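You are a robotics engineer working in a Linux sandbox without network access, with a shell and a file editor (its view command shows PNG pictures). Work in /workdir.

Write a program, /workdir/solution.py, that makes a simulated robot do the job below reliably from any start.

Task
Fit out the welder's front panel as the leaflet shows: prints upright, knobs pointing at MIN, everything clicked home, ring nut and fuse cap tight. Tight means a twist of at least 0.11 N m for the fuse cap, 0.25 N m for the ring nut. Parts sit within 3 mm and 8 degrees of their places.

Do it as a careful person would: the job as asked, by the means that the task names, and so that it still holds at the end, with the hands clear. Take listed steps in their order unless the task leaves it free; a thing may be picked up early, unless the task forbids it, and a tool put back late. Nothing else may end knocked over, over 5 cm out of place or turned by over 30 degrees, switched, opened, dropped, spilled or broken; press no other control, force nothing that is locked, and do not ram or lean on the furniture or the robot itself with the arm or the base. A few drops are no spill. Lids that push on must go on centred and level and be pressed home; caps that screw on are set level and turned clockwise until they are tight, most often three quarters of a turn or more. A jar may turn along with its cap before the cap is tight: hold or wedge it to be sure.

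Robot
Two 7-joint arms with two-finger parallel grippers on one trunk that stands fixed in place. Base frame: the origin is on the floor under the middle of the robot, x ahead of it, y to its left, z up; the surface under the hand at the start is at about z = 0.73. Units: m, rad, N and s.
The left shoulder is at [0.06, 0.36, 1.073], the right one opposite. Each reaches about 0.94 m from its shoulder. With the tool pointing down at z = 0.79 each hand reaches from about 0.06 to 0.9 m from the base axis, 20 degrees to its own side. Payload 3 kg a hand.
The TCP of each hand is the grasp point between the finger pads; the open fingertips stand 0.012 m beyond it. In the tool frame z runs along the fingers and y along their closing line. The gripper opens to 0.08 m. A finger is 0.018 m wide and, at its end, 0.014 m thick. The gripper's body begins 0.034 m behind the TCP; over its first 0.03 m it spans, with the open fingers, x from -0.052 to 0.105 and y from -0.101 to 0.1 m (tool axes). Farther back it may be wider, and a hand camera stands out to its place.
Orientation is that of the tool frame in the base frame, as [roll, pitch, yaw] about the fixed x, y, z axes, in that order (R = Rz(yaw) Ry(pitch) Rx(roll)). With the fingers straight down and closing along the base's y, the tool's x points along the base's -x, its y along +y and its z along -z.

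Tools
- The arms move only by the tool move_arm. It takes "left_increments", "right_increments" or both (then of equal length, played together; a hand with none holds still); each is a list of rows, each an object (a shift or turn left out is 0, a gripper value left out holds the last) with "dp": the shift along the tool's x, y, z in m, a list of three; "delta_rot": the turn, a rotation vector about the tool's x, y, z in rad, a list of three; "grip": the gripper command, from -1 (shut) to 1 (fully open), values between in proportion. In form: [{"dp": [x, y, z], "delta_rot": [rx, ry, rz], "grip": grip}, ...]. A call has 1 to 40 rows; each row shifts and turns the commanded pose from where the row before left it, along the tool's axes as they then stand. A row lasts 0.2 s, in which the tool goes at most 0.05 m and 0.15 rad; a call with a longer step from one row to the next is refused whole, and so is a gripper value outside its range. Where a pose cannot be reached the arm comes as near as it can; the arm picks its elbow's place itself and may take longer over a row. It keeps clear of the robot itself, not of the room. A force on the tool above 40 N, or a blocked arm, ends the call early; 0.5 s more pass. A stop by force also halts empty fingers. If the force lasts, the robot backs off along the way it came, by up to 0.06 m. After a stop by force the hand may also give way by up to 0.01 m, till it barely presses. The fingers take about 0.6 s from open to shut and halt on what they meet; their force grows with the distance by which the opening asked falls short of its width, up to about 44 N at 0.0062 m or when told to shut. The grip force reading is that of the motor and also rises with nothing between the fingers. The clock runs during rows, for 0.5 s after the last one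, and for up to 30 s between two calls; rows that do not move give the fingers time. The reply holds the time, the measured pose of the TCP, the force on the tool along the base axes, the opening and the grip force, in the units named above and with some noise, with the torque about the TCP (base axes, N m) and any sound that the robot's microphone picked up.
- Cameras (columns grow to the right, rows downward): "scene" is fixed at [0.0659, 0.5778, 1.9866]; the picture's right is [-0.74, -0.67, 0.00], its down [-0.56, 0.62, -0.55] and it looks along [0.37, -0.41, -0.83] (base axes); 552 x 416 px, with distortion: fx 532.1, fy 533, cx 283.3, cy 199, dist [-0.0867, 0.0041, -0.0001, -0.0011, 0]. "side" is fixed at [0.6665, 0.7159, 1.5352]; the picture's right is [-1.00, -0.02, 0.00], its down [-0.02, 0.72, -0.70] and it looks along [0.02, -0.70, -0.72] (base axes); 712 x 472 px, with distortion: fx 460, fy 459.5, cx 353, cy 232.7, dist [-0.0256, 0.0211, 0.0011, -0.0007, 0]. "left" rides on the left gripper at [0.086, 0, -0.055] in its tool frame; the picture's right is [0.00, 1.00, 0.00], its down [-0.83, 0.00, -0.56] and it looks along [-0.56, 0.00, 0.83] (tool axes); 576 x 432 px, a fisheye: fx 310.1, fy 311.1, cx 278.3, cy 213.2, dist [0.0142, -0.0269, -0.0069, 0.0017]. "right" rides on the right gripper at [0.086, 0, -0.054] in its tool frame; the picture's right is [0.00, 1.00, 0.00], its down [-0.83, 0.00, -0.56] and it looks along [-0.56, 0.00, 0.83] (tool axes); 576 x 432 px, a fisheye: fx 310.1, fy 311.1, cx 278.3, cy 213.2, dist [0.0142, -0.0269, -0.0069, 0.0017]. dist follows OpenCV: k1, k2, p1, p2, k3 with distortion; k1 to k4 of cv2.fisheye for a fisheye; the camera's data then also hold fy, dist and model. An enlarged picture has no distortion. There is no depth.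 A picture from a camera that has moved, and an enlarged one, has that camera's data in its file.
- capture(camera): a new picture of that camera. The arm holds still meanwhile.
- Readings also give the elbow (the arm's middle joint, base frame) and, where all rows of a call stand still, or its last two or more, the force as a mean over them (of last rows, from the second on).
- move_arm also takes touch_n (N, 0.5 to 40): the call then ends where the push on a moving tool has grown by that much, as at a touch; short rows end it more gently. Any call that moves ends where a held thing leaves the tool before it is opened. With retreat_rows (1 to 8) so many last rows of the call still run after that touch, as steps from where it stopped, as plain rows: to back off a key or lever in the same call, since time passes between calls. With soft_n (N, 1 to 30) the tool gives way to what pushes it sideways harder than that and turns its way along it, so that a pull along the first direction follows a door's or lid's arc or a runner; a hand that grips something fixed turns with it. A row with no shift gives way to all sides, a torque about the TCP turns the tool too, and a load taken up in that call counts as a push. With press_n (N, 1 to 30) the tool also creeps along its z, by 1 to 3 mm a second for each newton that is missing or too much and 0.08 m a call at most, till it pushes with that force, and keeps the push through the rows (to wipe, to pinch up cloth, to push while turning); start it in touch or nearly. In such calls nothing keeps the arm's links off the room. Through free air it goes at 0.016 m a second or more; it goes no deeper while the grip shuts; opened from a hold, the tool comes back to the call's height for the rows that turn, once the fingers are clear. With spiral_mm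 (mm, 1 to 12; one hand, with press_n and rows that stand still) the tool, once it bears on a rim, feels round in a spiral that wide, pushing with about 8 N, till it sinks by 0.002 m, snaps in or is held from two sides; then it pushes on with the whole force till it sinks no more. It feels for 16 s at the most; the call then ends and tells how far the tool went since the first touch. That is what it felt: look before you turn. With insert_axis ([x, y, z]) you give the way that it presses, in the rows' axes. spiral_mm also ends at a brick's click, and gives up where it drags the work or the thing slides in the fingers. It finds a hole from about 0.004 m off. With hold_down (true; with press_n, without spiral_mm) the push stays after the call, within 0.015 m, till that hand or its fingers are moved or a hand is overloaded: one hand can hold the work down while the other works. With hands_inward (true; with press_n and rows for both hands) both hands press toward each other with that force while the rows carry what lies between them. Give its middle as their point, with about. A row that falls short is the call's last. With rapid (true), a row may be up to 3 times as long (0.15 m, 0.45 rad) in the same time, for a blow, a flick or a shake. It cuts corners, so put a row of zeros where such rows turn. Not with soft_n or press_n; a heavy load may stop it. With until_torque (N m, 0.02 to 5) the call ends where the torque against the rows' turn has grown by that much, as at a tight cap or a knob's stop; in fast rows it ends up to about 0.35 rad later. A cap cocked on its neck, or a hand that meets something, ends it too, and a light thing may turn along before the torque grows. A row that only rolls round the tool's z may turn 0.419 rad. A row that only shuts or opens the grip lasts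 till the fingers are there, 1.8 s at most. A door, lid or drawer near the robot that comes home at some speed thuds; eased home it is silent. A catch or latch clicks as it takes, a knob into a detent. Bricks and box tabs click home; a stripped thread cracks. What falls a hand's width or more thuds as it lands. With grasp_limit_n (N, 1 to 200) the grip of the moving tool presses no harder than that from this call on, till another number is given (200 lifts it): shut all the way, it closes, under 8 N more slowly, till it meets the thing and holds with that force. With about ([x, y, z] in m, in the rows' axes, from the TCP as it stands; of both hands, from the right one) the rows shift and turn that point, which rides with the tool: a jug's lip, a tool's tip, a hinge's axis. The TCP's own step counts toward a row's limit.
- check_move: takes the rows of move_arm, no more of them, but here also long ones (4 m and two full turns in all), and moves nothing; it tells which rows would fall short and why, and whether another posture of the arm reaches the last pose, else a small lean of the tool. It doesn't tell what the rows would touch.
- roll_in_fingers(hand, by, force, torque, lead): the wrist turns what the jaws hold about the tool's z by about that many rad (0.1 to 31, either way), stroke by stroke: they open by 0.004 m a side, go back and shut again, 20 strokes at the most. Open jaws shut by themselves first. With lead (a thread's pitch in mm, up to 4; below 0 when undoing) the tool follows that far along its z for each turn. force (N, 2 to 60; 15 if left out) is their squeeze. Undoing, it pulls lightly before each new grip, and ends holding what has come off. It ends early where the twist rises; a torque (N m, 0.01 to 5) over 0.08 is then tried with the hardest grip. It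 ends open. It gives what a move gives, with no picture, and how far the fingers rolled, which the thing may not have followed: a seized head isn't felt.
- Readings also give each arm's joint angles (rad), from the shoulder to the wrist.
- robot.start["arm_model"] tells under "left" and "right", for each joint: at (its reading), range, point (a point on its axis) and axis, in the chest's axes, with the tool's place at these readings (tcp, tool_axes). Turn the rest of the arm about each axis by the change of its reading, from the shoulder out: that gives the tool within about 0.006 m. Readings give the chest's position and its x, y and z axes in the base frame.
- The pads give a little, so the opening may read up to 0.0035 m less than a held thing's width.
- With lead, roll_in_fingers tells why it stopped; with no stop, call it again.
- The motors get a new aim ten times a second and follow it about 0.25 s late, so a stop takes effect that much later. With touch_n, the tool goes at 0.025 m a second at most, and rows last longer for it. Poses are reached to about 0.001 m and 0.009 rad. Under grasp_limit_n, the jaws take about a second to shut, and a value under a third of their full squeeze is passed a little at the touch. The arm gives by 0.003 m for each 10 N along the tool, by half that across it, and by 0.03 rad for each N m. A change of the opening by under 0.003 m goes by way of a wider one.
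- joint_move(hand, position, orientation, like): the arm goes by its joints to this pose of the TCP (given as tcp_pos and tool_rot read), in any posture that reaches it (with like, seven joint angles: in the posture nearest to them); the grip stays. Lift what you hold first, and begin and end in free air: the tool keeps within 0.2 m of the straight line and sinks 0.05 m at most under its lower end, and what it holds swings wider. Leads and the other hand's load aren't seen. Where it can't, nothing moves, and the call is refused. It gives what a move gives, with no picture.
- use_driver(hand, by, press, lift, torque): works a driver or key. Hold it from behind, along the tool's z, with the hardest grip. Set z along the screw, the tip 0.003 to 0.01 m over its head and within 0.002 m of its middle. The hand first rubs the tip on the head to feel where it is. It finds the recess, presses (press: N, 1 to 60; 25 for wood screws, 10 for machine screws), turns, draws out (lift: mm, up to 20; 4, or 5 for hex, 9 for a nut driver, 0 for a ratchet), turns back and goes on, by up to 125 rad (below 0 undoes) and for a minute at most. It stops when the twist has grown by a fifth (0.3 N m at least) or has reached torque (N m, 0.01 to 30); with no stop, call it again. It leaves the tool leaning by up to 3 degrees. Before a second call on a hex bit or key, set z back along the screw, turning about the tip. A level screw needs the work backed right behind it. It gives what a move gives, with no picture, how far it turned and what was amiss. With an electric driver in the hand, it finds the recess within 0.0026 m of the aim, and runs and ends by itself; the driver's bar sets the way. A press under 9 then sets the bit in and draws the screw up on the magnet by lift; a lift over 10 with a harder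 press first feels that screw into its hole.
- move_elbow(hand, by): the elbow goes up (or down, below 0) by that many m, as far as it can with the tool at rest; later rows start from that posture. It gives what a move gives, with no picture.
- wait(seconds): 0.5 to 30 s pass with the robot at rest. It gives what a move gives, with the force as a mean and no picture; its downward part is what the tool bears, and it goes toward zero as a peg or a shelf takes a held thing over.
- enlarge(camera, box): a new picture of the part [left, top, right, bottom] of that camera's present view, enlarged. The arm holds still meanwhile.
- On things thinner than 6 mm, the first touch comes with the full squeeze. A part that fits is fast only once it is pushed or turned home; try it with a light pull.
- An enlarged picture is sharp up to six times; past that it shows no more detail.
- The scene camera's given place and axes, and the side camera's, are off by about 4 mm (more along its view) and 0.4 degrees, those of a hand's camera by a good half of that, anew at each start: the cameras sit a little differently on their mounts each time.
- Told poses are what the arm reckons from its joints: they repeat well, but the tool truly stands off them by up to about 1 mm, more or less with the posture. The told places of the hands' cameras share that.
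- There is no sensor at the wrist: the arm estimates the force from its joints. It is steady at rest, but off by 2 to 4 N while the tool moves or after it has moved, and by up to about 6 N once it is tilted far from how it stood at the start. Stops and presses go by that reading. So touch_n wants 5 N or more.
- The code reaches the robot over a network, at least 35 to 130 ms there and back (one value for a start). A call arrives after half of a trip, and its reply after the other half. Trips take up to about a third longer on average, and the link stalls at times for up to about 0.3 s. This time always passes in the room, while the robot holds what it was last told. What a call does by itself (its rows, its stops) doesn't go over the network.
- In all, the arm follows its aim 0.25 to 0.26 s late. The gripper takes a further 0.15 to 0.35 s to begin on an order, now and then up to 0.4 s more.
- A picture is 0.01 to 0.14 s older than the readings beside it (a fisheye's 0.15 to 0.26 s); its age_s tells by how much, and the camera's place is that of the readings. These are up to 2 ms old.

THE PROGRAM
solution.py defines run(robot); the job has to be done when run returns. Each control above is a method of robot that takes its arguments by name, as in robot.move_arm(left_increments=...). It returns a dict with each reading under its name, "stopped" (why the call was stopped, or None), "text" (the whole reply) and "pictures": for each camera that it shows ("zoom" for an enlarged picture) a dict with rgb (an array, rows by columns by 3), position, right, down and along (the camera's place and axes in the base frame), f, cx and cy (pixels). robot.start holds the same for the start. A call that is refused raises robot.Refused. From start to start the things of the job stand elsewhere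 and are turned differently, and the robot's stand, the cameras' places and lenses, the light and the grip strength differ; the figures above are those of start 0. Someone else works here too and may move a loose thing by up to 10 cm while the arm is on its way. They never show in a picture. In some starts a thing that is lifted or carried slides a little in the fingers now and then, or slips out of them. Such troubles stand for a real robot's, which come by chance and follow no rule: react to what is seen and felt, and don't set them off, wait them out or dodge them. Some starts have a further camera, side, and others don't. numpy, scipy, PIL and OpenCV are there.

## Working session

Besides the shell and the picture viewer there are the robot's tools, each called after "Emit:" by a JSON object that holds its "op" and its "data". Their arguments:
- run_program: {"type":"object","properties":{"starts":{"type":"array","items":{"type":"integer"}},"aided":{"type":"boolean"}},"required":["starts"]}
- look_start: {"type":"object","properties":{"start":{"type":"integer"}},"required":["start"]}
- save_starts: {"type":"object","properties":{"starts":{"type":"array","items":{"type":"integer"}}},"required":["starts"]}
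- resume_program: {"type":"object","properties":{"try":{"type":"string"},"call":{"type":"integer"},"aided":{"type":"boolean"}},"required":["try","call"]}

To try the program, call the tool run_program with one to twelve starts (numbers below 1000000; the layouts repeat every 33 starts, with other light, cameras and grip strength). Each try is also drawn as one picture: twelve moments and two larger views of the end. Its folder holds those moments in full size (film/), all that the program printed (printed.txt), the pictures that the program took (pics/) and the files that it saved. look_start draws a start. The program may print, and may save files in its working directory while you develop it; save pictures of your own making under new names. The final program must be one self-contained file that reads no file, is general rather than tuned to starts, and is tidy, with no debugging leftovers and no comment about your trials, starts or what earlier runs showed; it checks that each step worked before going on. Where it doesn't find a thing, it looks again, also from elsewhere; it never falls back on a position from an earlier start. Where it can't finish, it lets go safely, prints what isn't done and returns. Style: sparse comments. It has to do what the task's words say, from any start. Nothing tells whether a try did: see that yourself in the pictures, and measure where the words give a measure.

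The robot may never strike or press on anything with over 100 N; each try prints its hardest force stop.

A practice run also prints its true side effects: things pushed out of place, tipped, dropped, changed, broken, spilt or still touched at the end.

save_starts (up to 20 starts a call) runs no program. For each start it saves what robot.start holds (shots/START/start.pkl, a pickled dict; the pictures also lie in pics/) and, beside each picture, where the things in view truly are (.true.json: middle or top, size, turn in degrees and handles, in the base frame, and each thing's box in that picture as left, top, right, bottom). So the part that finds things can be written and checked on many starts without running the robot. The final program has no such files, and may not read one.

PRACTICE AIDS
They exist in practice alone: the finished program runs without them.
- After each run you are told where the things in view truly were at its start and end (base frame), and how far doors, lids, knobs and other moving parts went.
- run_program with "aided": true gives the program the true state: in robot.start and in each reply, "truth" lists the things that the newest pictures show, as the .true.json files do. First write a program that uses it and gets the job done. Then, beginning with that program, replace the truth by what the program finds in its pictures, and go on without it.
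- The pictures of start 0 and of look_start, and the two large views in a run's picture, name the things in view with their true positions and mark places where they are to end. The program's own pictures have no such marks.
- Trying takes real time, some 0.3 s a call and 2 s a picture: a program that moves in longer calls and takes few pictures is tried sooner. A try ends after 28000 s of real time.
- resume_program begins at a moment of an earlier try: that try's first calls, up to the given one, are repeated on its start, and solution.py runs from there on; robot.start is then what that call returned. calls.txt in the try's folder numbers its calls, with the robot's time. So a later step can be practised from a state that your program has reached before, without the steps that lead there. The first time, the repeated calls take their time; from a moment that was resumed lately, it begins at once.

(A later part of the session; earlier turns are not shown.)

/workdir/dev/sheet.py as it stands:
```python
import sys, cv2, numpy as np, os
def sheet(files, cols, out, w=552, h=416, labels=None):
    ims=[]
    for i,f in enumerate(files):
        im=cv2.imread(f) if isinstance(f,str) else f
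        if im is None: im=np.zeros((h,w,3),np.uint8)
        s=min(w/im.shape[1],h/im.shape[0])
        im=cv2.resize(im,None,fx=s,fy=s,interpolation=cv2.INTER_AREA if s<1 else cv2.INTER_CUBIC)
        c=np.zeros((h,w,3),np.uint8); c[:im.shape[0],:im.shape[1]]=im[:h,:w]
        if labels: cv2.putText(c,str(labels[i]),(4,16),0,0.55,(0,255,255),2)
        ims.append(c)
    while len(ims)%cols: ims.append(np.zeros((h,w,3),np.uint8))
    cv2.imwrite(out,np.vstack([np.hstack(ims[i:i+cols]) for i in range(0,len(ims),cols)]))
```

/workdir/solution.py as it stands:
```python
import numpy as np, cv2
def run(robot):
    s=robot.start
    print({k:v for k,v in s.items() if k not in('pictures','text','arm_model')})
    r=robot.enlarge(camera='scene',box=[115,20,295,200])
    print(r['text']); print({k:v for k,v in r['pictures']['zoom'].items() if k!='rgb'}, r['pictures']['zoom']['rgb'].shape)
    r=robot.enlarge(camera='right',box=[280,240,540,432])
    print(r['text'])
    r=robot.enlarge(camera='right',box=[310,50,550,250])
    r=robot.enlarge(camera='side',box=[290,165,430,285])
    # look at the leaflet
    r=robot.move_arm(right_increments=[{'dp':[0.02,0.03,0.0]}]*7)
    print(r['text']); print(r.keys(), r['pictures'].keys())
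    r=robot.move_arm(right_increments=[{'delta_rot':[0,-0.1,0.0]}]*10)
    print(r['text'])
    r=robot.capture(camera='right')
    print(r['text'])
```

View /workdir/runs/004_start0/film.png

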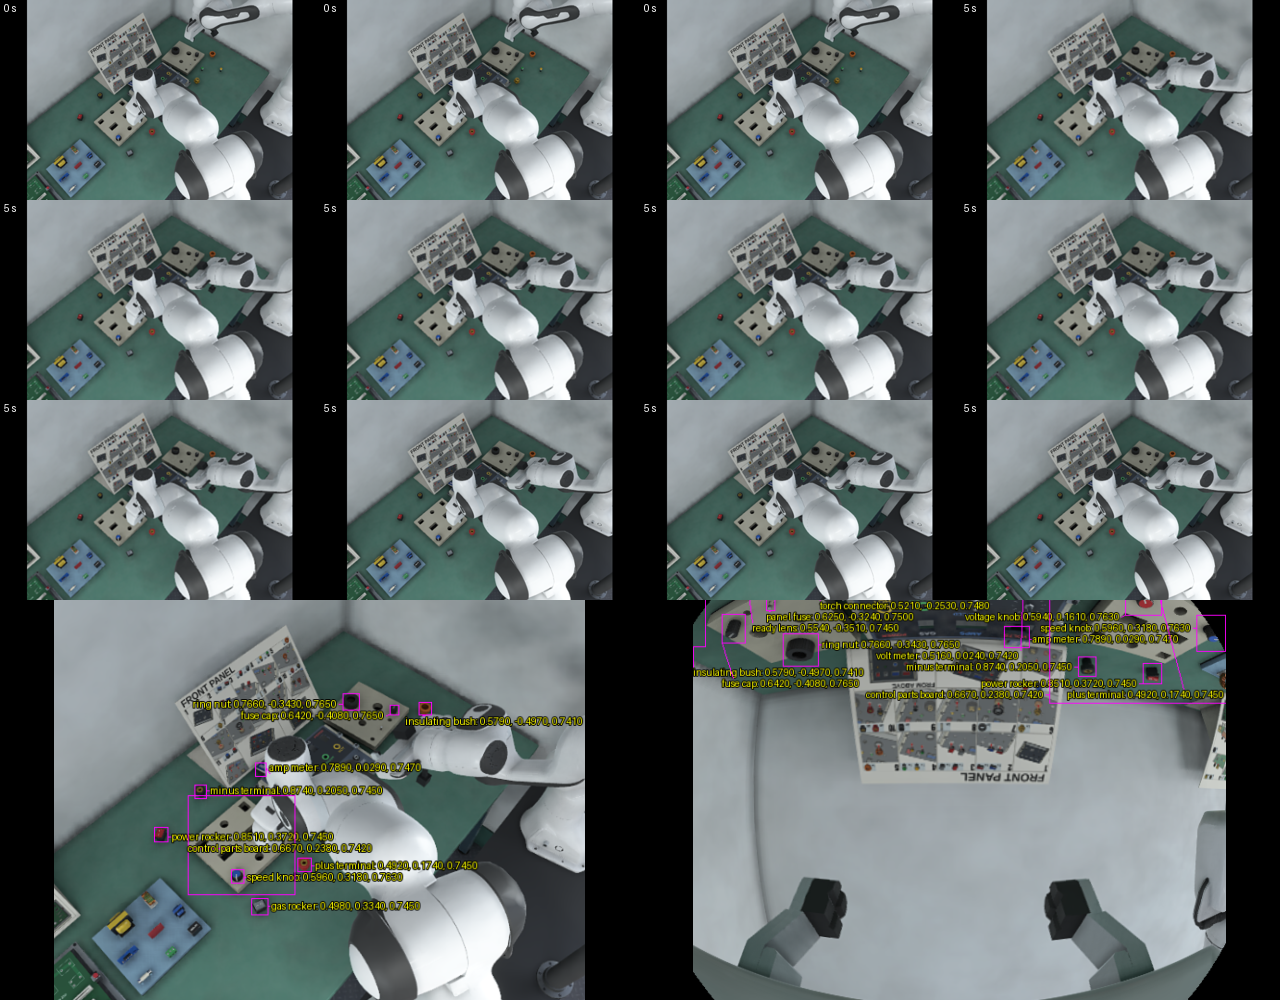

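```bash
cd /workdir; cat > dev/base.py <<'E'
import math
import numpy as np, cv2
from scipy.spatial.transform import Rotation as Rot

def rz(a): return Rot.from_rotvec([0,0,a]).as_matrix()
def ry(a): return Rot.from_rotvec([0,a,0]).as_matrix()
def rx(a): return Rot.from_rotvec([a,0,0]).as_matrix()
DOWN=np.diag([-1.,1.,-1.])
class Arm:
    def __init__(s,robot):
        s.r=robot; s.last=robot.start
    def pose(s,h):
        return np.array(s.last[h+'_tcp_pos']), Rot.from_euler('xyz',s.last[h+'_tool_rot']).as_matrix()
    def rows(s,p0,R0,p1,R1,step=0.04,turn=0.13):
        w=Rot.from_matrix(R0.T@R1).as_rotvec()
        n=max(1,int(math.ceil(max(np.linalg.norm(p1-p0)/step,np.linalg.norm(w)/turn))))
        out=[];R=R0
        for i in range(n):
            out.append({'dp':(R.T@(p1-p0)/n).tolist(),'delta_rot':(w/n).tolist()})
            R=R@Rot.from_rotvec(w/n).as_matrix()
        return out
    def send(s,h,rows,**k):
        s.last=s.r.move_arm(**{h+'_increments':rows},**k); return s.last
    def go(s,h,p,R=None,step=0.04,grip=None,**k):
        p0,R0=s.pose(h)
        R=R0 if R is None else R
        rows=s.rows(p0,R0,np.array(p,float),R,step)
        if grip is not None: rows[0]['grip']=grip
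        for i in range(0,len(rows),40): r=s.send(h,rows[i:i+40],**k)
        p1,R1=s.pose(h)
        print('go',h,np.round(p,4),'err mm',np.round((p1-p)*1000,1),'rot',np.round(Rot.from_matrix(R1@R.T).as_rotvec(),4),r['stopped'],r[h+'_force'],round(r['clock'],1))
        return r
    def grip(s,h,g,**k):
        return s.send(h,[{'grip':g}],**k)
CAMP=np.array([0.086,0,-0.0545])
def look_pose(campos,R): return np.array(campos)-R@CAMP
E
cat dev/base.py > solution.py; cat >> solution.py <<'E'
def run(robot):
    a=Arm(robot)
    a.go('left',[0.45,0.35,1.0])
    R=ry(-0.3)@DOWN
    a.go('right',look_pose([0.56,-0.1,1.08],R),R)
    robot.capture(camera='right')
    for box in ([140,80,420,340],[140,80,290,210],[270,80,420,210],[140,200,290,340],[270,200,420,340]):
        print(robot.enlarge(camera='right',box=box)['text'])
    R=ry(0.59)@DOWN
    a.go('right',look_pose([0.66,-0.06,1.02],R),R)
    robot.capture(camera='right')
    for box in ([120,90,440,330],[130,100,290,220],[270,100,430,220],[130,200,290,320],[270,200,430,320]):
        print(robot.enlarge(camera='right',box=box)['text'])
E
```

```text
(no output)
```

Emit:
{"op": "run_program", "data": {"starts": [0], "aided": true}}

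```text
start 0: the program ran to its end; ended at 7 s after 15 calls; force stops 0; side effects: none; picture: runs/005_start0/film.png
truly, at the start (base frame, m): insulating bush middle [0.579, -0.497, 0.741], turned 100.0 degrees; torch connector middle [0.521, -0.253, 0.748], turned 121.0 degrees; panel fuse middle [0.625, -0.324, 0.75], turned -85.0 degrees; volt meter middle [0.516, 0.024, 0.742], turned 73.0 degrees; amp meter middle [0.789, 0.029, 0.747], turned -177.0 degrees; gas rocker middle [0.498, 0.334, 0.745], turned -20.0 degrees; power rocker middle [0.851, 0.372, 0.745], turned 32.0 degrees; voltage knob middle [0.594, 0.161, 0.763], turned -1.0 degrees; speed knob middle [0.596, 0.318, 0.763], turned -91.0 degrees; ready lens middle [0.554, -0.351, 0.745], turned -150.0 degrees; overheat lens middle [0.462, -0.425, 0.745], turned -9.0 degrees; minus terminal middle [0.874, 0.205, 0.745], turned 99.0 degrees; plus terminal middle [0.492, 0.174, 0.745], turned 43.0 degrees; ring nut middle [0.766, -0.343, 0.765], turned -85.0 degrees; fuse cap middle [0.642, -0.408, 0.765], turned -69.0 degrees; control parts board middle [0.667, 0.238, 0.742], turned -91.0 degrees
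truly, at the end (base frame, m): insulating bush middle [0.579, -0.497, 0.741], turned 100.0 degrees; torch connector middle [0.521, -0.253, 0.748], turned 121.0 degrees; panel fuse middle [0.625, -0.324, 0.75], turned -85.0 degrees; volt meter middle [0.516, 0.024, 0.742], turned 73.0 degrees; amp meter middle [0.789, 0.029, 0.747], turned -177.0 degrees; gas rocker middle [0.498, 0.334, 0.745], turned -20.0 degrees; power rocker middle [0.851, 0.372, 0.745], turned 32.0 degrees; voltage knob middle [0.594, 0.161, 0.763], turned -1.0 degrees; speed knob middle [0.596, 0.318, 0.763], turned -91.0 degrees; ready lens middle [0.554, -0.351, 0.745], turned -150.0 degrees; overheat lens middle [0.462, -0.425, 0.745], turned -9.0 degrees; minus terminal middle [0.874, 0.205, 0.745], turned 99.0 degrees; plus terminal middle [0.492, 0.174, 0.745], turned 43.0 degrees; ring nut middle [0.766, -0.343, 0.765], turned -85.0 degrees; fuse cap middle [0.642, -0.408, 0.765], turned -69.0 degrees; front panel leaflet middle [0.924, -0.07, 0.863], turned -90.0 degrees
go left [0.45 0.35 1.  ] err mm [0.5 0.2 0.2] rot [-0.003 -0.    -0.002] None [0.9, -1.5, -0.2] 1.4
go right [ 0.6583 -0.1     1.0533] err mm [-0.1 -0.4  0.5] rot [-0.0015 -0.002  -0.0021] None [-0.6, 1.0, -0.8] 4.1
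1.79 times; it has an f, cx and cy of its own
3.36 times; it has an f, cx and cy of its own
3.34 times; it has an f, cx and cy of its own
3.39 times; it has an f, cx and cy of its own
3.37 times; it has an f, cx and cy of its own
go right [ 0.7011 -0.06    0.9269] err mm [-4.8 -4.2 12.2] rot [ 0.0031 -0.087  -0.0003] None [-1.0, 1.7, -0.2] 6.9
1.54 times; it has an f, cx and cy of its own
3.18 times; it has an f, cx and cy of its own
3.16 times; it has an f, cx and cy of its own
3.20 times; it has an f, cx and cy of its own
3.18 times; it has an f, cx and cy of its own
```

```bash
cd /workdir; ls runs/005_start0/pics; python3 -c "
import sys,glob; sys.path.insert(0,'dev')
from sheet import *
fs=sorted(glob.glob('runs/005_start0/pics/*.png'))[4:]
ims=[cv2.imread(f)[::-1,::-1].copy() for f in fs]
print([i.shape for i in ims])
sheet([ims[k] for k in (0,1,5,4,3,2)],2,'view/a.png',w=864,h=648)
sheet([ims[k] for k in (6,7,11,10,9,8)],2,'view/b.png',w=864,h=648)
"
```

```text
000_left.json
000_left.png
000_right.json
000_right.png
000_scene.json
000_scene.png
000_side.json
000_side.png
003_right.json
003_right.png
004_zoom.json
004_zoom.png
005_zoom.json
005_zoom.png
006_zoom.json
006_zoom.png
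007_zoom.json
007_zoom.png
008_zoom.json
008_zoom.png
011_right.json
011_right.png
012_zoom.json
012_zoom.png
013_zoom.json
013_zoom.png
014_zoom.json
014_zoom.png
015_zoom.json
015_zoom.png
016_zoom.json
016_zoom.png
[(432, 576, 3), (576, 576, 3), (576, 576, 3), (576, 576, 3), (576, 576, 3), (576, 576, 3), (432, 576, 3), (576, 576, 3), (576, 576, 3), (576, 576, 3), (576, 576, 3), (576, 576, 3)]
```

View /workdir/view/a.png

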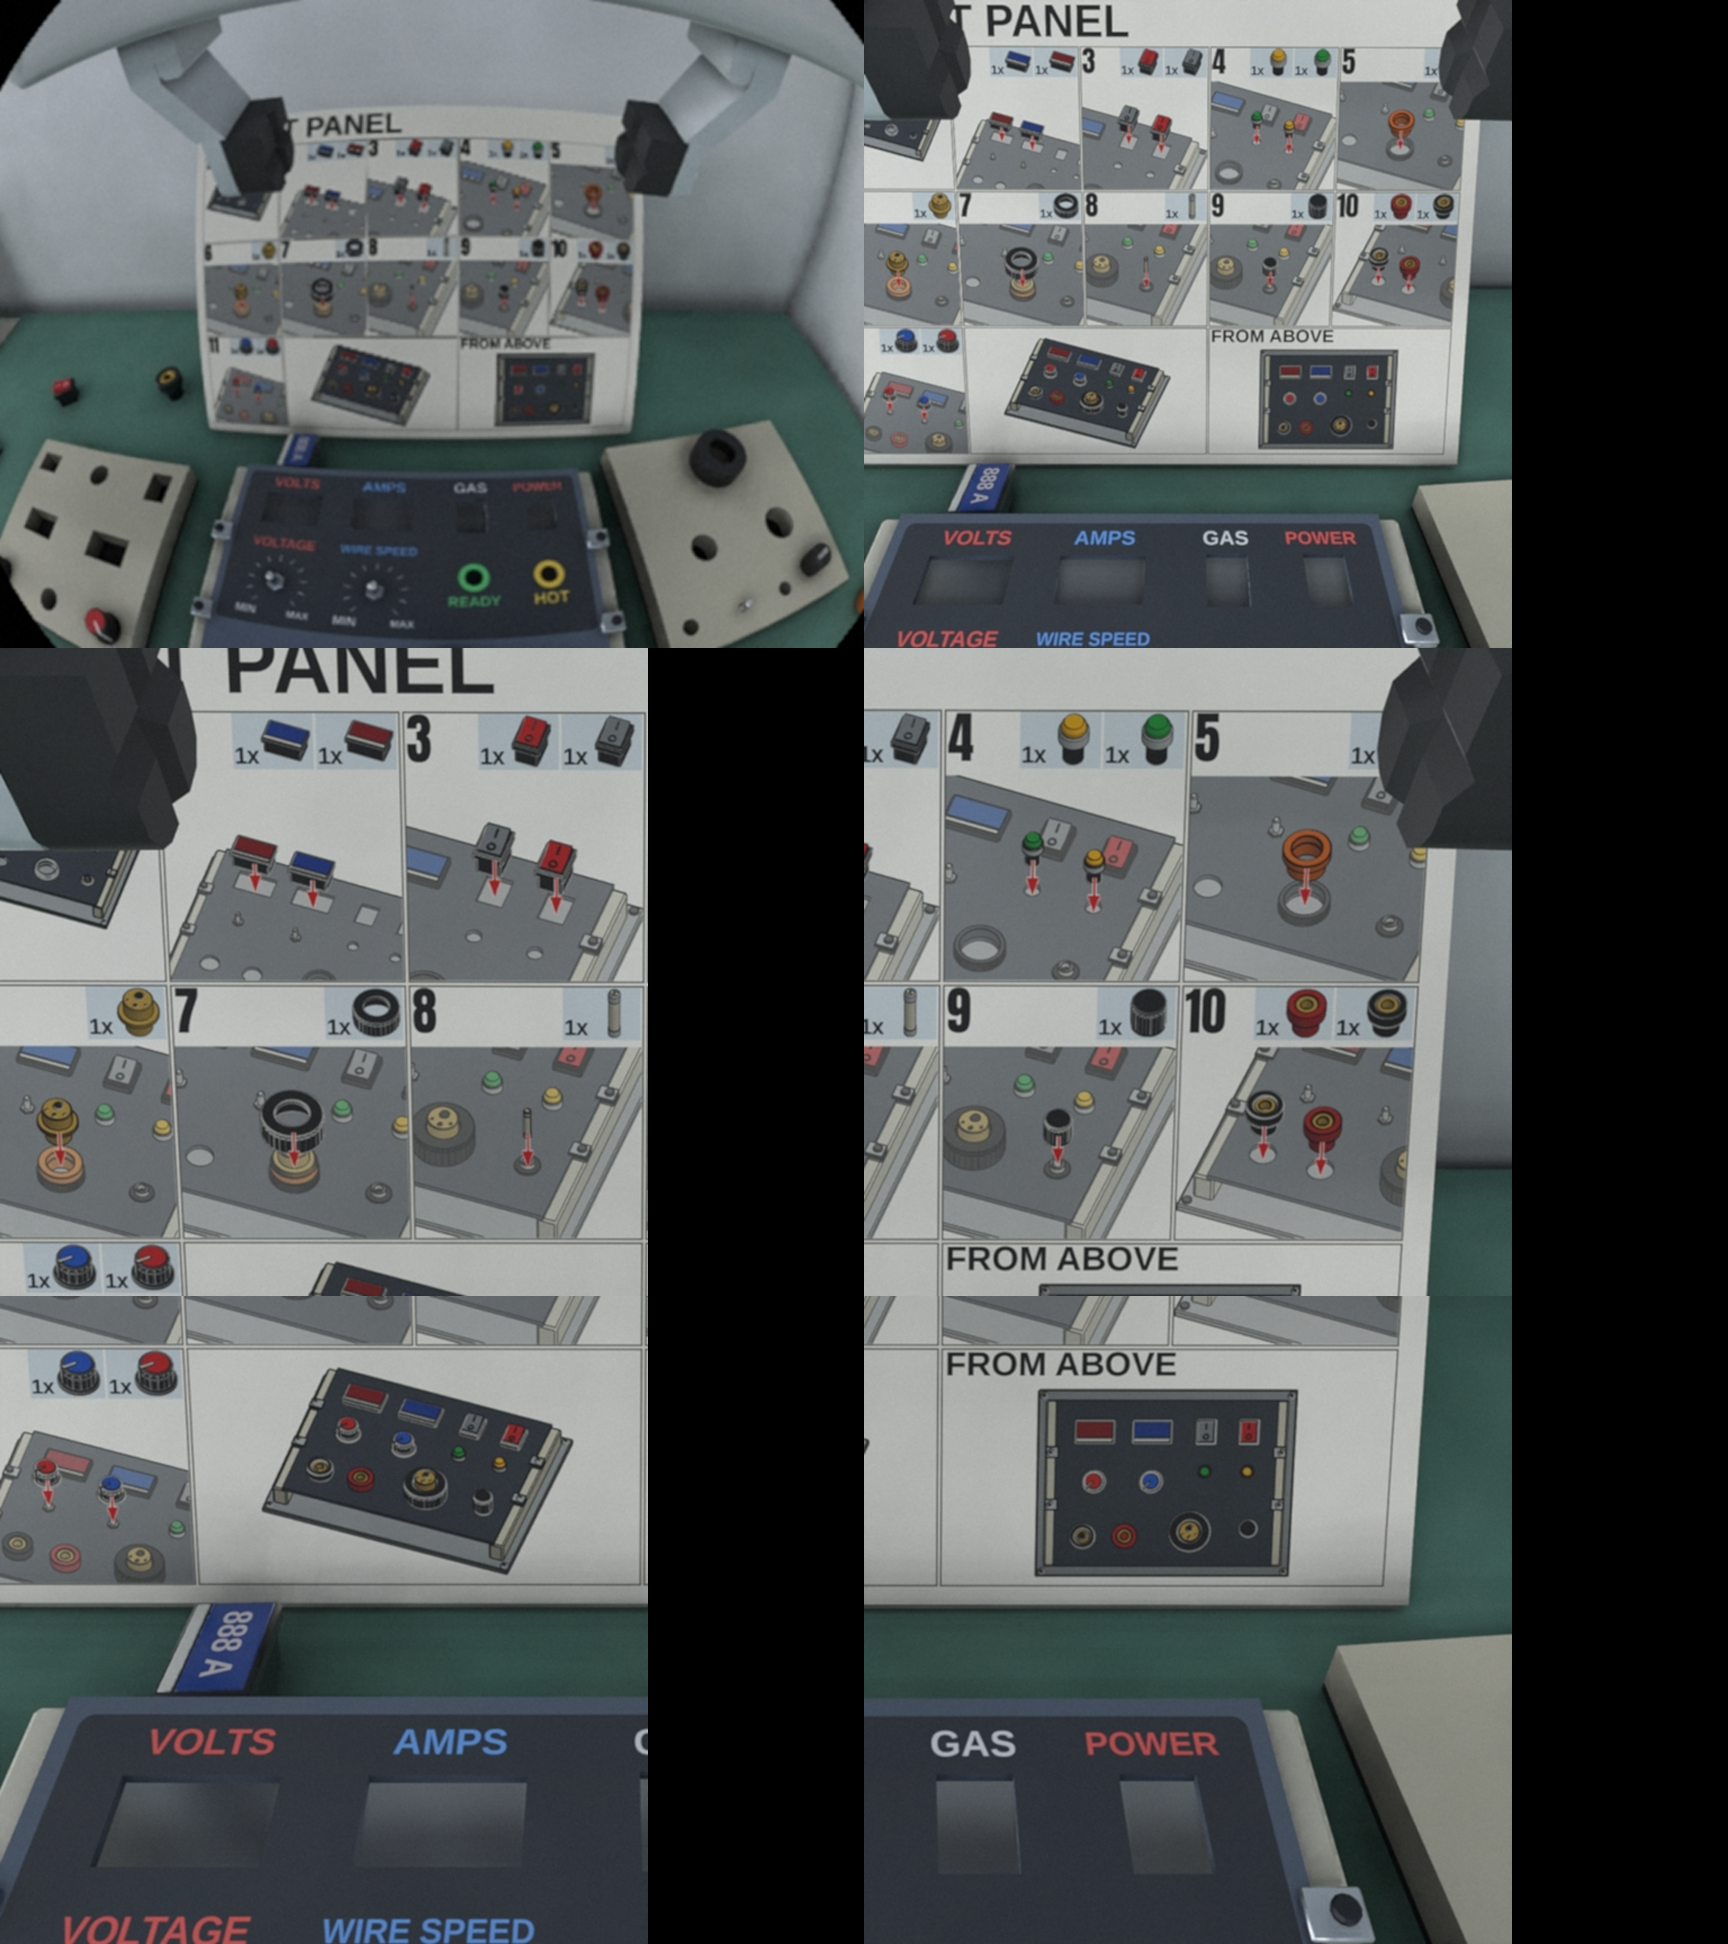

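View /workdir/view/b.png

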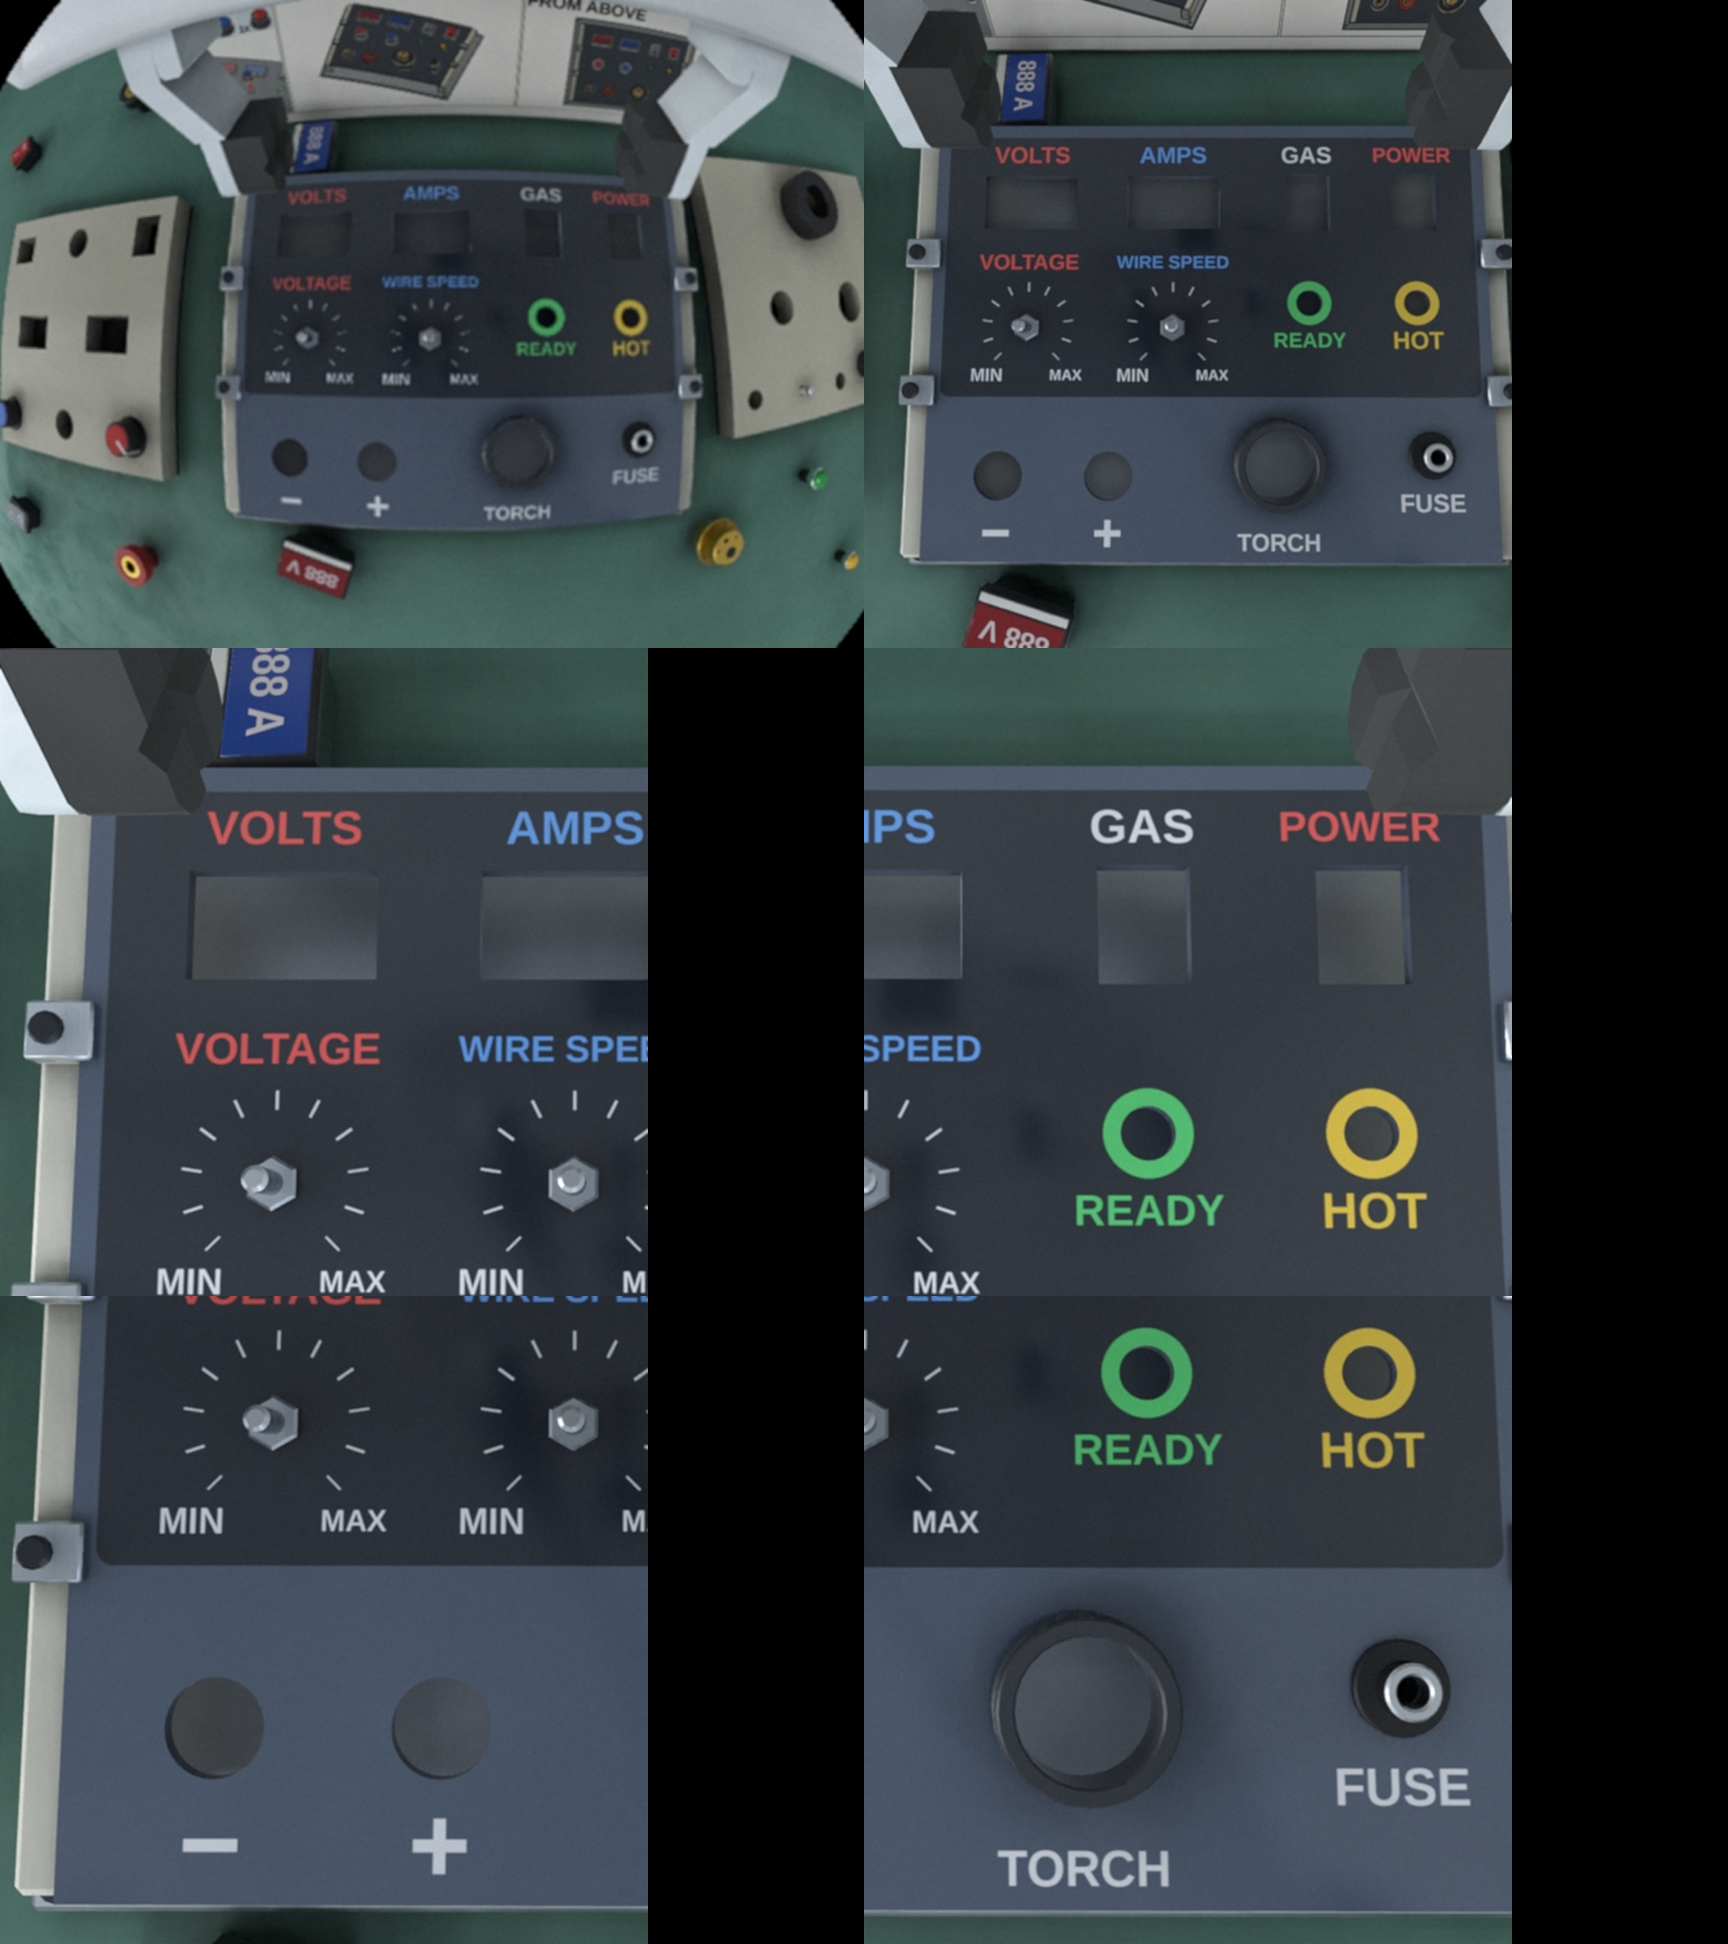

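```bash
cd /workdir; for f in runs/005_start0/pics/01[1-6]*.json runs/004_start0/pics/00[1-4]*.json; do echo $f; cat $f; echo; done; python3 -c "
import sys,glob; sys.path.insert(0,'dev')
from sheet import *
r=[4,5,6,9,10,11,13,14,17,19,20,21]
sheet([cv2.imread(f'shots/{i}/pics/000_left.png')[::-1,::-1].copy() for i in r],4,'view/a.png',w=576,h=432,labels=r)
"
```

```text
runs/005_start0/pics/011_right.json
{"position": [0.6472, -0.0645, 1.0291], "right": [-0.0014, 1.0, 0.0028], "down": [0.9955, 0.0011, 0.0939], "along": [0.0939, 0.003, -0.9955], "f": 310.1, "cx": 278.3, "cy": 213.2, "fy": 311.1, "dist": [0.0142, -0.0269, -0.0069, 0.0017], "model": "fisheye", "age_s": 0.229}
runs/005_start0/pics/012_zoom.json
{"position": [0.6473, -0.0644, 1.0293], "right": [-0.0014, 1.0, 0.0029], "down": [0.9955, 0.0011, 0.0942], "along": [0.0942, 0.0031, -0.9955], "f": 477.7, "cx": 284.1, "cy": 294.2, "age_s": 0.242}
runs/005_start0/pics/013_zoom.json
{"position": [0.6475, -0.0644, 1.0292], "right": [-0.0014, 1.0, 0.0028], "down": [0.9955, 0.0011, 0.094], "along": [0.094, 0.003, -0.9955], "f": 986.4, "cx": 537.0, "cy": 480.4, "age_s": 0.222}
runs/005_start0/pics/014_zoom.json
{"position": [0.6473, -0.0645, 1.0293], "right": [-0.0013, 1.0, 0.0027], "down": [0.9955, 0.001, 0.094], "along": [0.094, 0.0028, -0.9955], "f": 980.4, "cx": 27.4, "cy": 480.1, "age_s": 0.236}
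runs/005_start0/pics/015_zoom.json
{"position": [0.6473, -0.0645, 1.0292], "right": [-0.0013, 1.0, 0.0025], "down": [0.9955, 0.0011, 0.0939], "along": [0.0939, 0.0027, -0.9955], "f": 991.7, "cx": 536.8, "cy": 117.9, "age_s": 0.226}
runs/005_start0/pics/016_zoom.json
{"position": [0.6474, -0.0645, 1.0291], "right": [-0.0013, 1.0, 0.0025], "down": [0.9955, 0.0011, 0.0938], "along": [0.0938, 0.0027, -0.9955], "f": 986.4, "cx": 27.1, "cy": 117.9, "age_s": 0.239}
runs/004_start0/pics/001_zoom.json
{"position": [0.0659, 0.5778, 1.9866], "right": [-0.7419, -0.6705, 0.0], "down": [-0.5597, 0.6193, -0.5506], "along": [0.3692, -0.4085, -0.8348], "f": 1212.6, "cx": 457.5, "cy": 414.7, "age_s": 0.077}
runs/004_start0/pics/002_zoom.json
{"position": [0.5016, -0.2939, 1.1093], "right": [-0.0028, 1.0, -0.0003], "down": [0.827, 0.0025, 0.5622], "along": [0.5621, 0.0013, -0.827], "f": 269.3, "cx": -1.6, "cy": -1.6, "age_s": 0.234}
runs/004_start0/pics/003_zoom.json
{"position": [0.5016, -0.2939, 1.1093], "right": [-0.0027, 1.0, -0.0003], "down": [0.827, 0.0024, 0.5622], "along": [0.5621, 0.0013, -0.827], "f": 418.4, "cx": -43.4, "cy": 438.5, "age_s": 0.224}
runs/004_start0/pics/004_zoom.json
{"position": [0.6665, 0.7159, 1.5352], "right": [-0.9998, -0.0223, 0.0], "down": [-0.016, 0.7179, -0.696], "along": [0.0155, -0.6958, -0.718], "f": 1814.5, "cx": 328.1, "cy": 267.8, "age_s": 0.042}
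```

View /workdir/view/a.png

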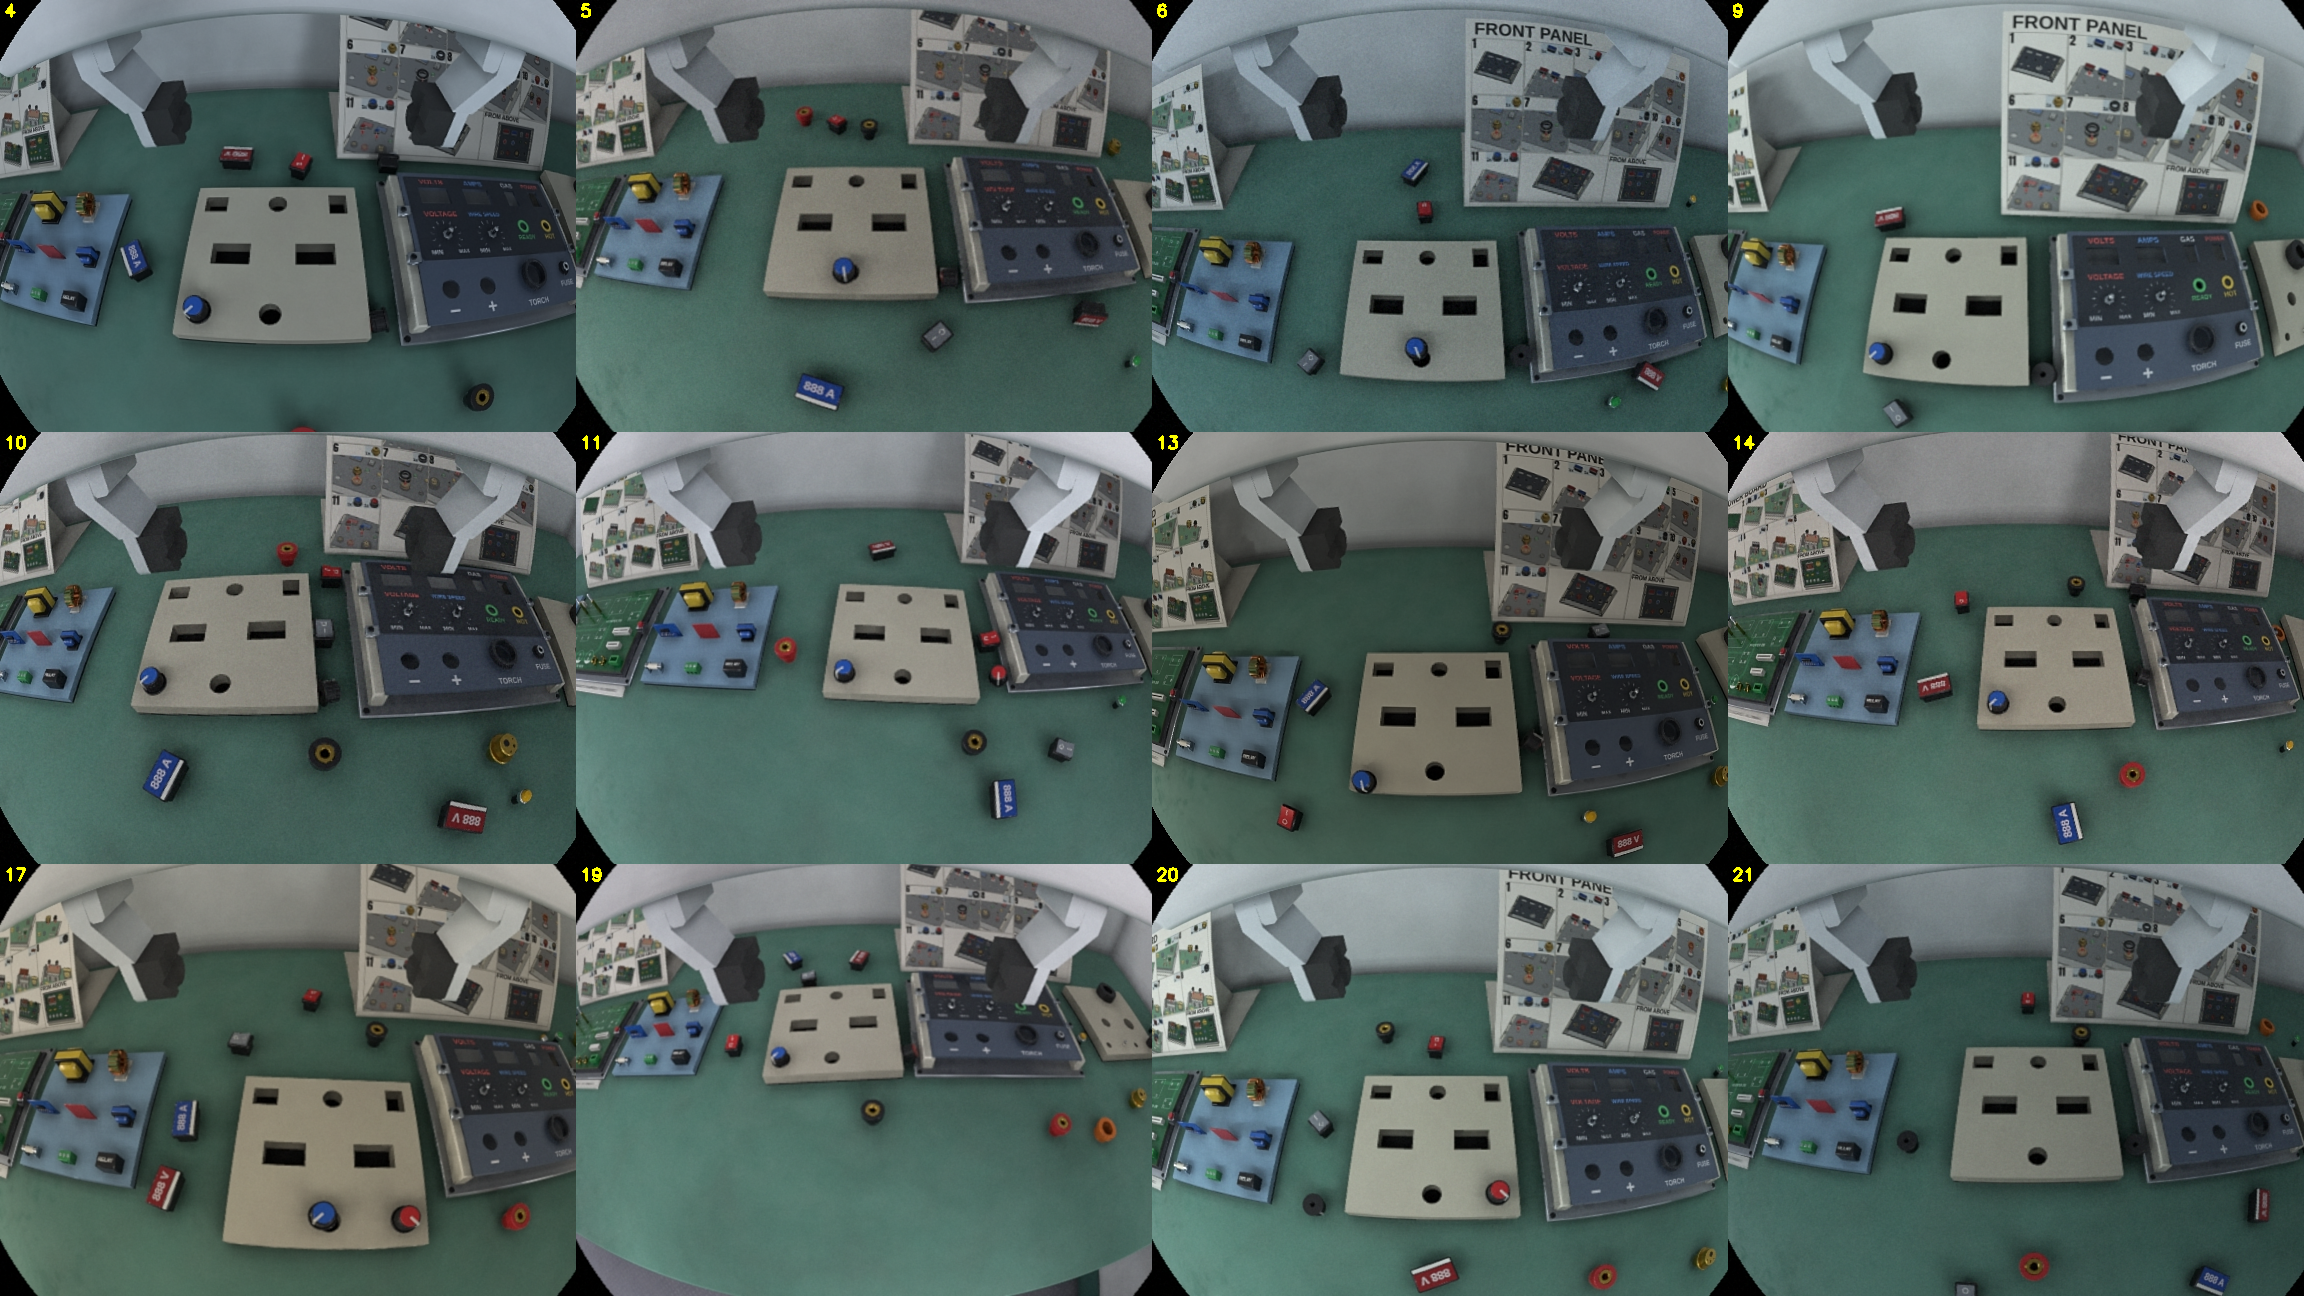

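```bash
cd /workdir; cat >> dev/base.py <<'E'

def project(pic,P):
    d=np.atleast_2d(P)-pic['position']
    x,y,z=d@pic['right'],d@pic['down'],d@pic['along']
    if pic.get('model')=='fisheye':
        r=np.hypot(x,y); t=np.arctan2(r,z); k=pic['dist']
        s=t*(1+k[0]*t**2+k[1]*t**4+k[2]*t**6+k[3]*t**8)/np.maximum(r,1e-9)
        return np.stack([pic['cx']+pic['f']*x*s,pic['cy']+pic['fy']*y*s],-1)
    x,y=x/z,y/z
    if pic.get('model')=='radial':
        k=pic['dist']; r2=x*x+y*y; s=1+k[0]*r2+k[1]*r2**2+k[4]*r2**3
        x,y=x*s+2*k[2]*x*y+k[3]*(r2+2*x*x),y*s+k[2]*(r2+2*y*y)+2*k[3]*x*y
    return np.stack([pic['cx']+pic['f']*x,pic['cy']+pic.get('fy',pic['f'])*y],-1)
CAMR=np.array([[0,1,0],[-0.8277,0,-0.5612],[-0.5612,0,0.8277]]).T
def handcam(a,h):
    p,R=a.pose(h); C=R@CAMR; c=dict(a.r.start['pictures'][h])
    c.update(position=p+R@CAMP,right=C[:,0],down=C[:,1],along=C[:,2]); return c
def zoom(a,h,P,rad):
    c=handcam(a,h); u=project(c,P)[0]
    d=np.linalg.norm(np.array(P)-c['position']); r=max(rad/d*c['f'],44)
    box=[int(max(0,u[0]-r)),int(max(0,u[1]-r)),int(min(576,u[0]+r)),int(min(432,u[1]+r))]
    rep=a.r.enlarge(camera=h,box=box); print('zoom',h,np.round(P,3),box,rep['text'][:12])
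    return rep
def aim(target,dist,azim,elev):
    """tool pose whose camera looks at target from azimuth (0: camera on the robot's side), elev from the vertical"""
    R=rz(azim)@ry(0.596-elev)@DOWN
    al=(R@CAMR)[:,2]
    return look_pose(np.array(target)-dist*al,R),R
E
cat dev/base.py > solution.py; cat >> solution.py <<'E'
def run(robot):
    a=Arm(robot)
    C=[0.665,-0.07,0.78]
    a.go('left',[0.45,0.35,1.0])
    for h,azs in (('right',(0,0.8,1.5,-0.8)),('left',(0,-0.8,-1.5,0.8))):
        for az in azs:
            for el,d in ((0.596,0.27),(0.3,0.25)):
                p,R=aim(C,d,az,el); a.go(h,p,R); a.send(h,[{}]*3)
                zoom(a,h,C,0.15)
        a.go(h,[0.45,0.35 if h=='left' else -0.35,1.0],DOWN)
    # gripper
    a.go('left',[0.55,0.0,1.05],DOWN)
    R=rz(1.5708)@ry(0.596-1.4)@DOWN
    a.go('right',[0.55,-0.3,1.1],R)
    for yaw in (0,-0.8,-1.5708):
        a.go('left',[0.55,0.0,1.05],rz(yaw)@DOWN); a.send('left',[{}]*3)
        zoom(a,'right',[0.55,0,1.1],0.13)
        zoom(a,'right',[0.55,0,1.06],0.06)
    a.grip('left',-1)
    zoom(a,'right',[0.55,0,1.06],0.04)
    zoom(a,'left',[0.55,0,1.05],0.025)
    robot.capture(camera='left')
E
```

```text
(no output)
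```

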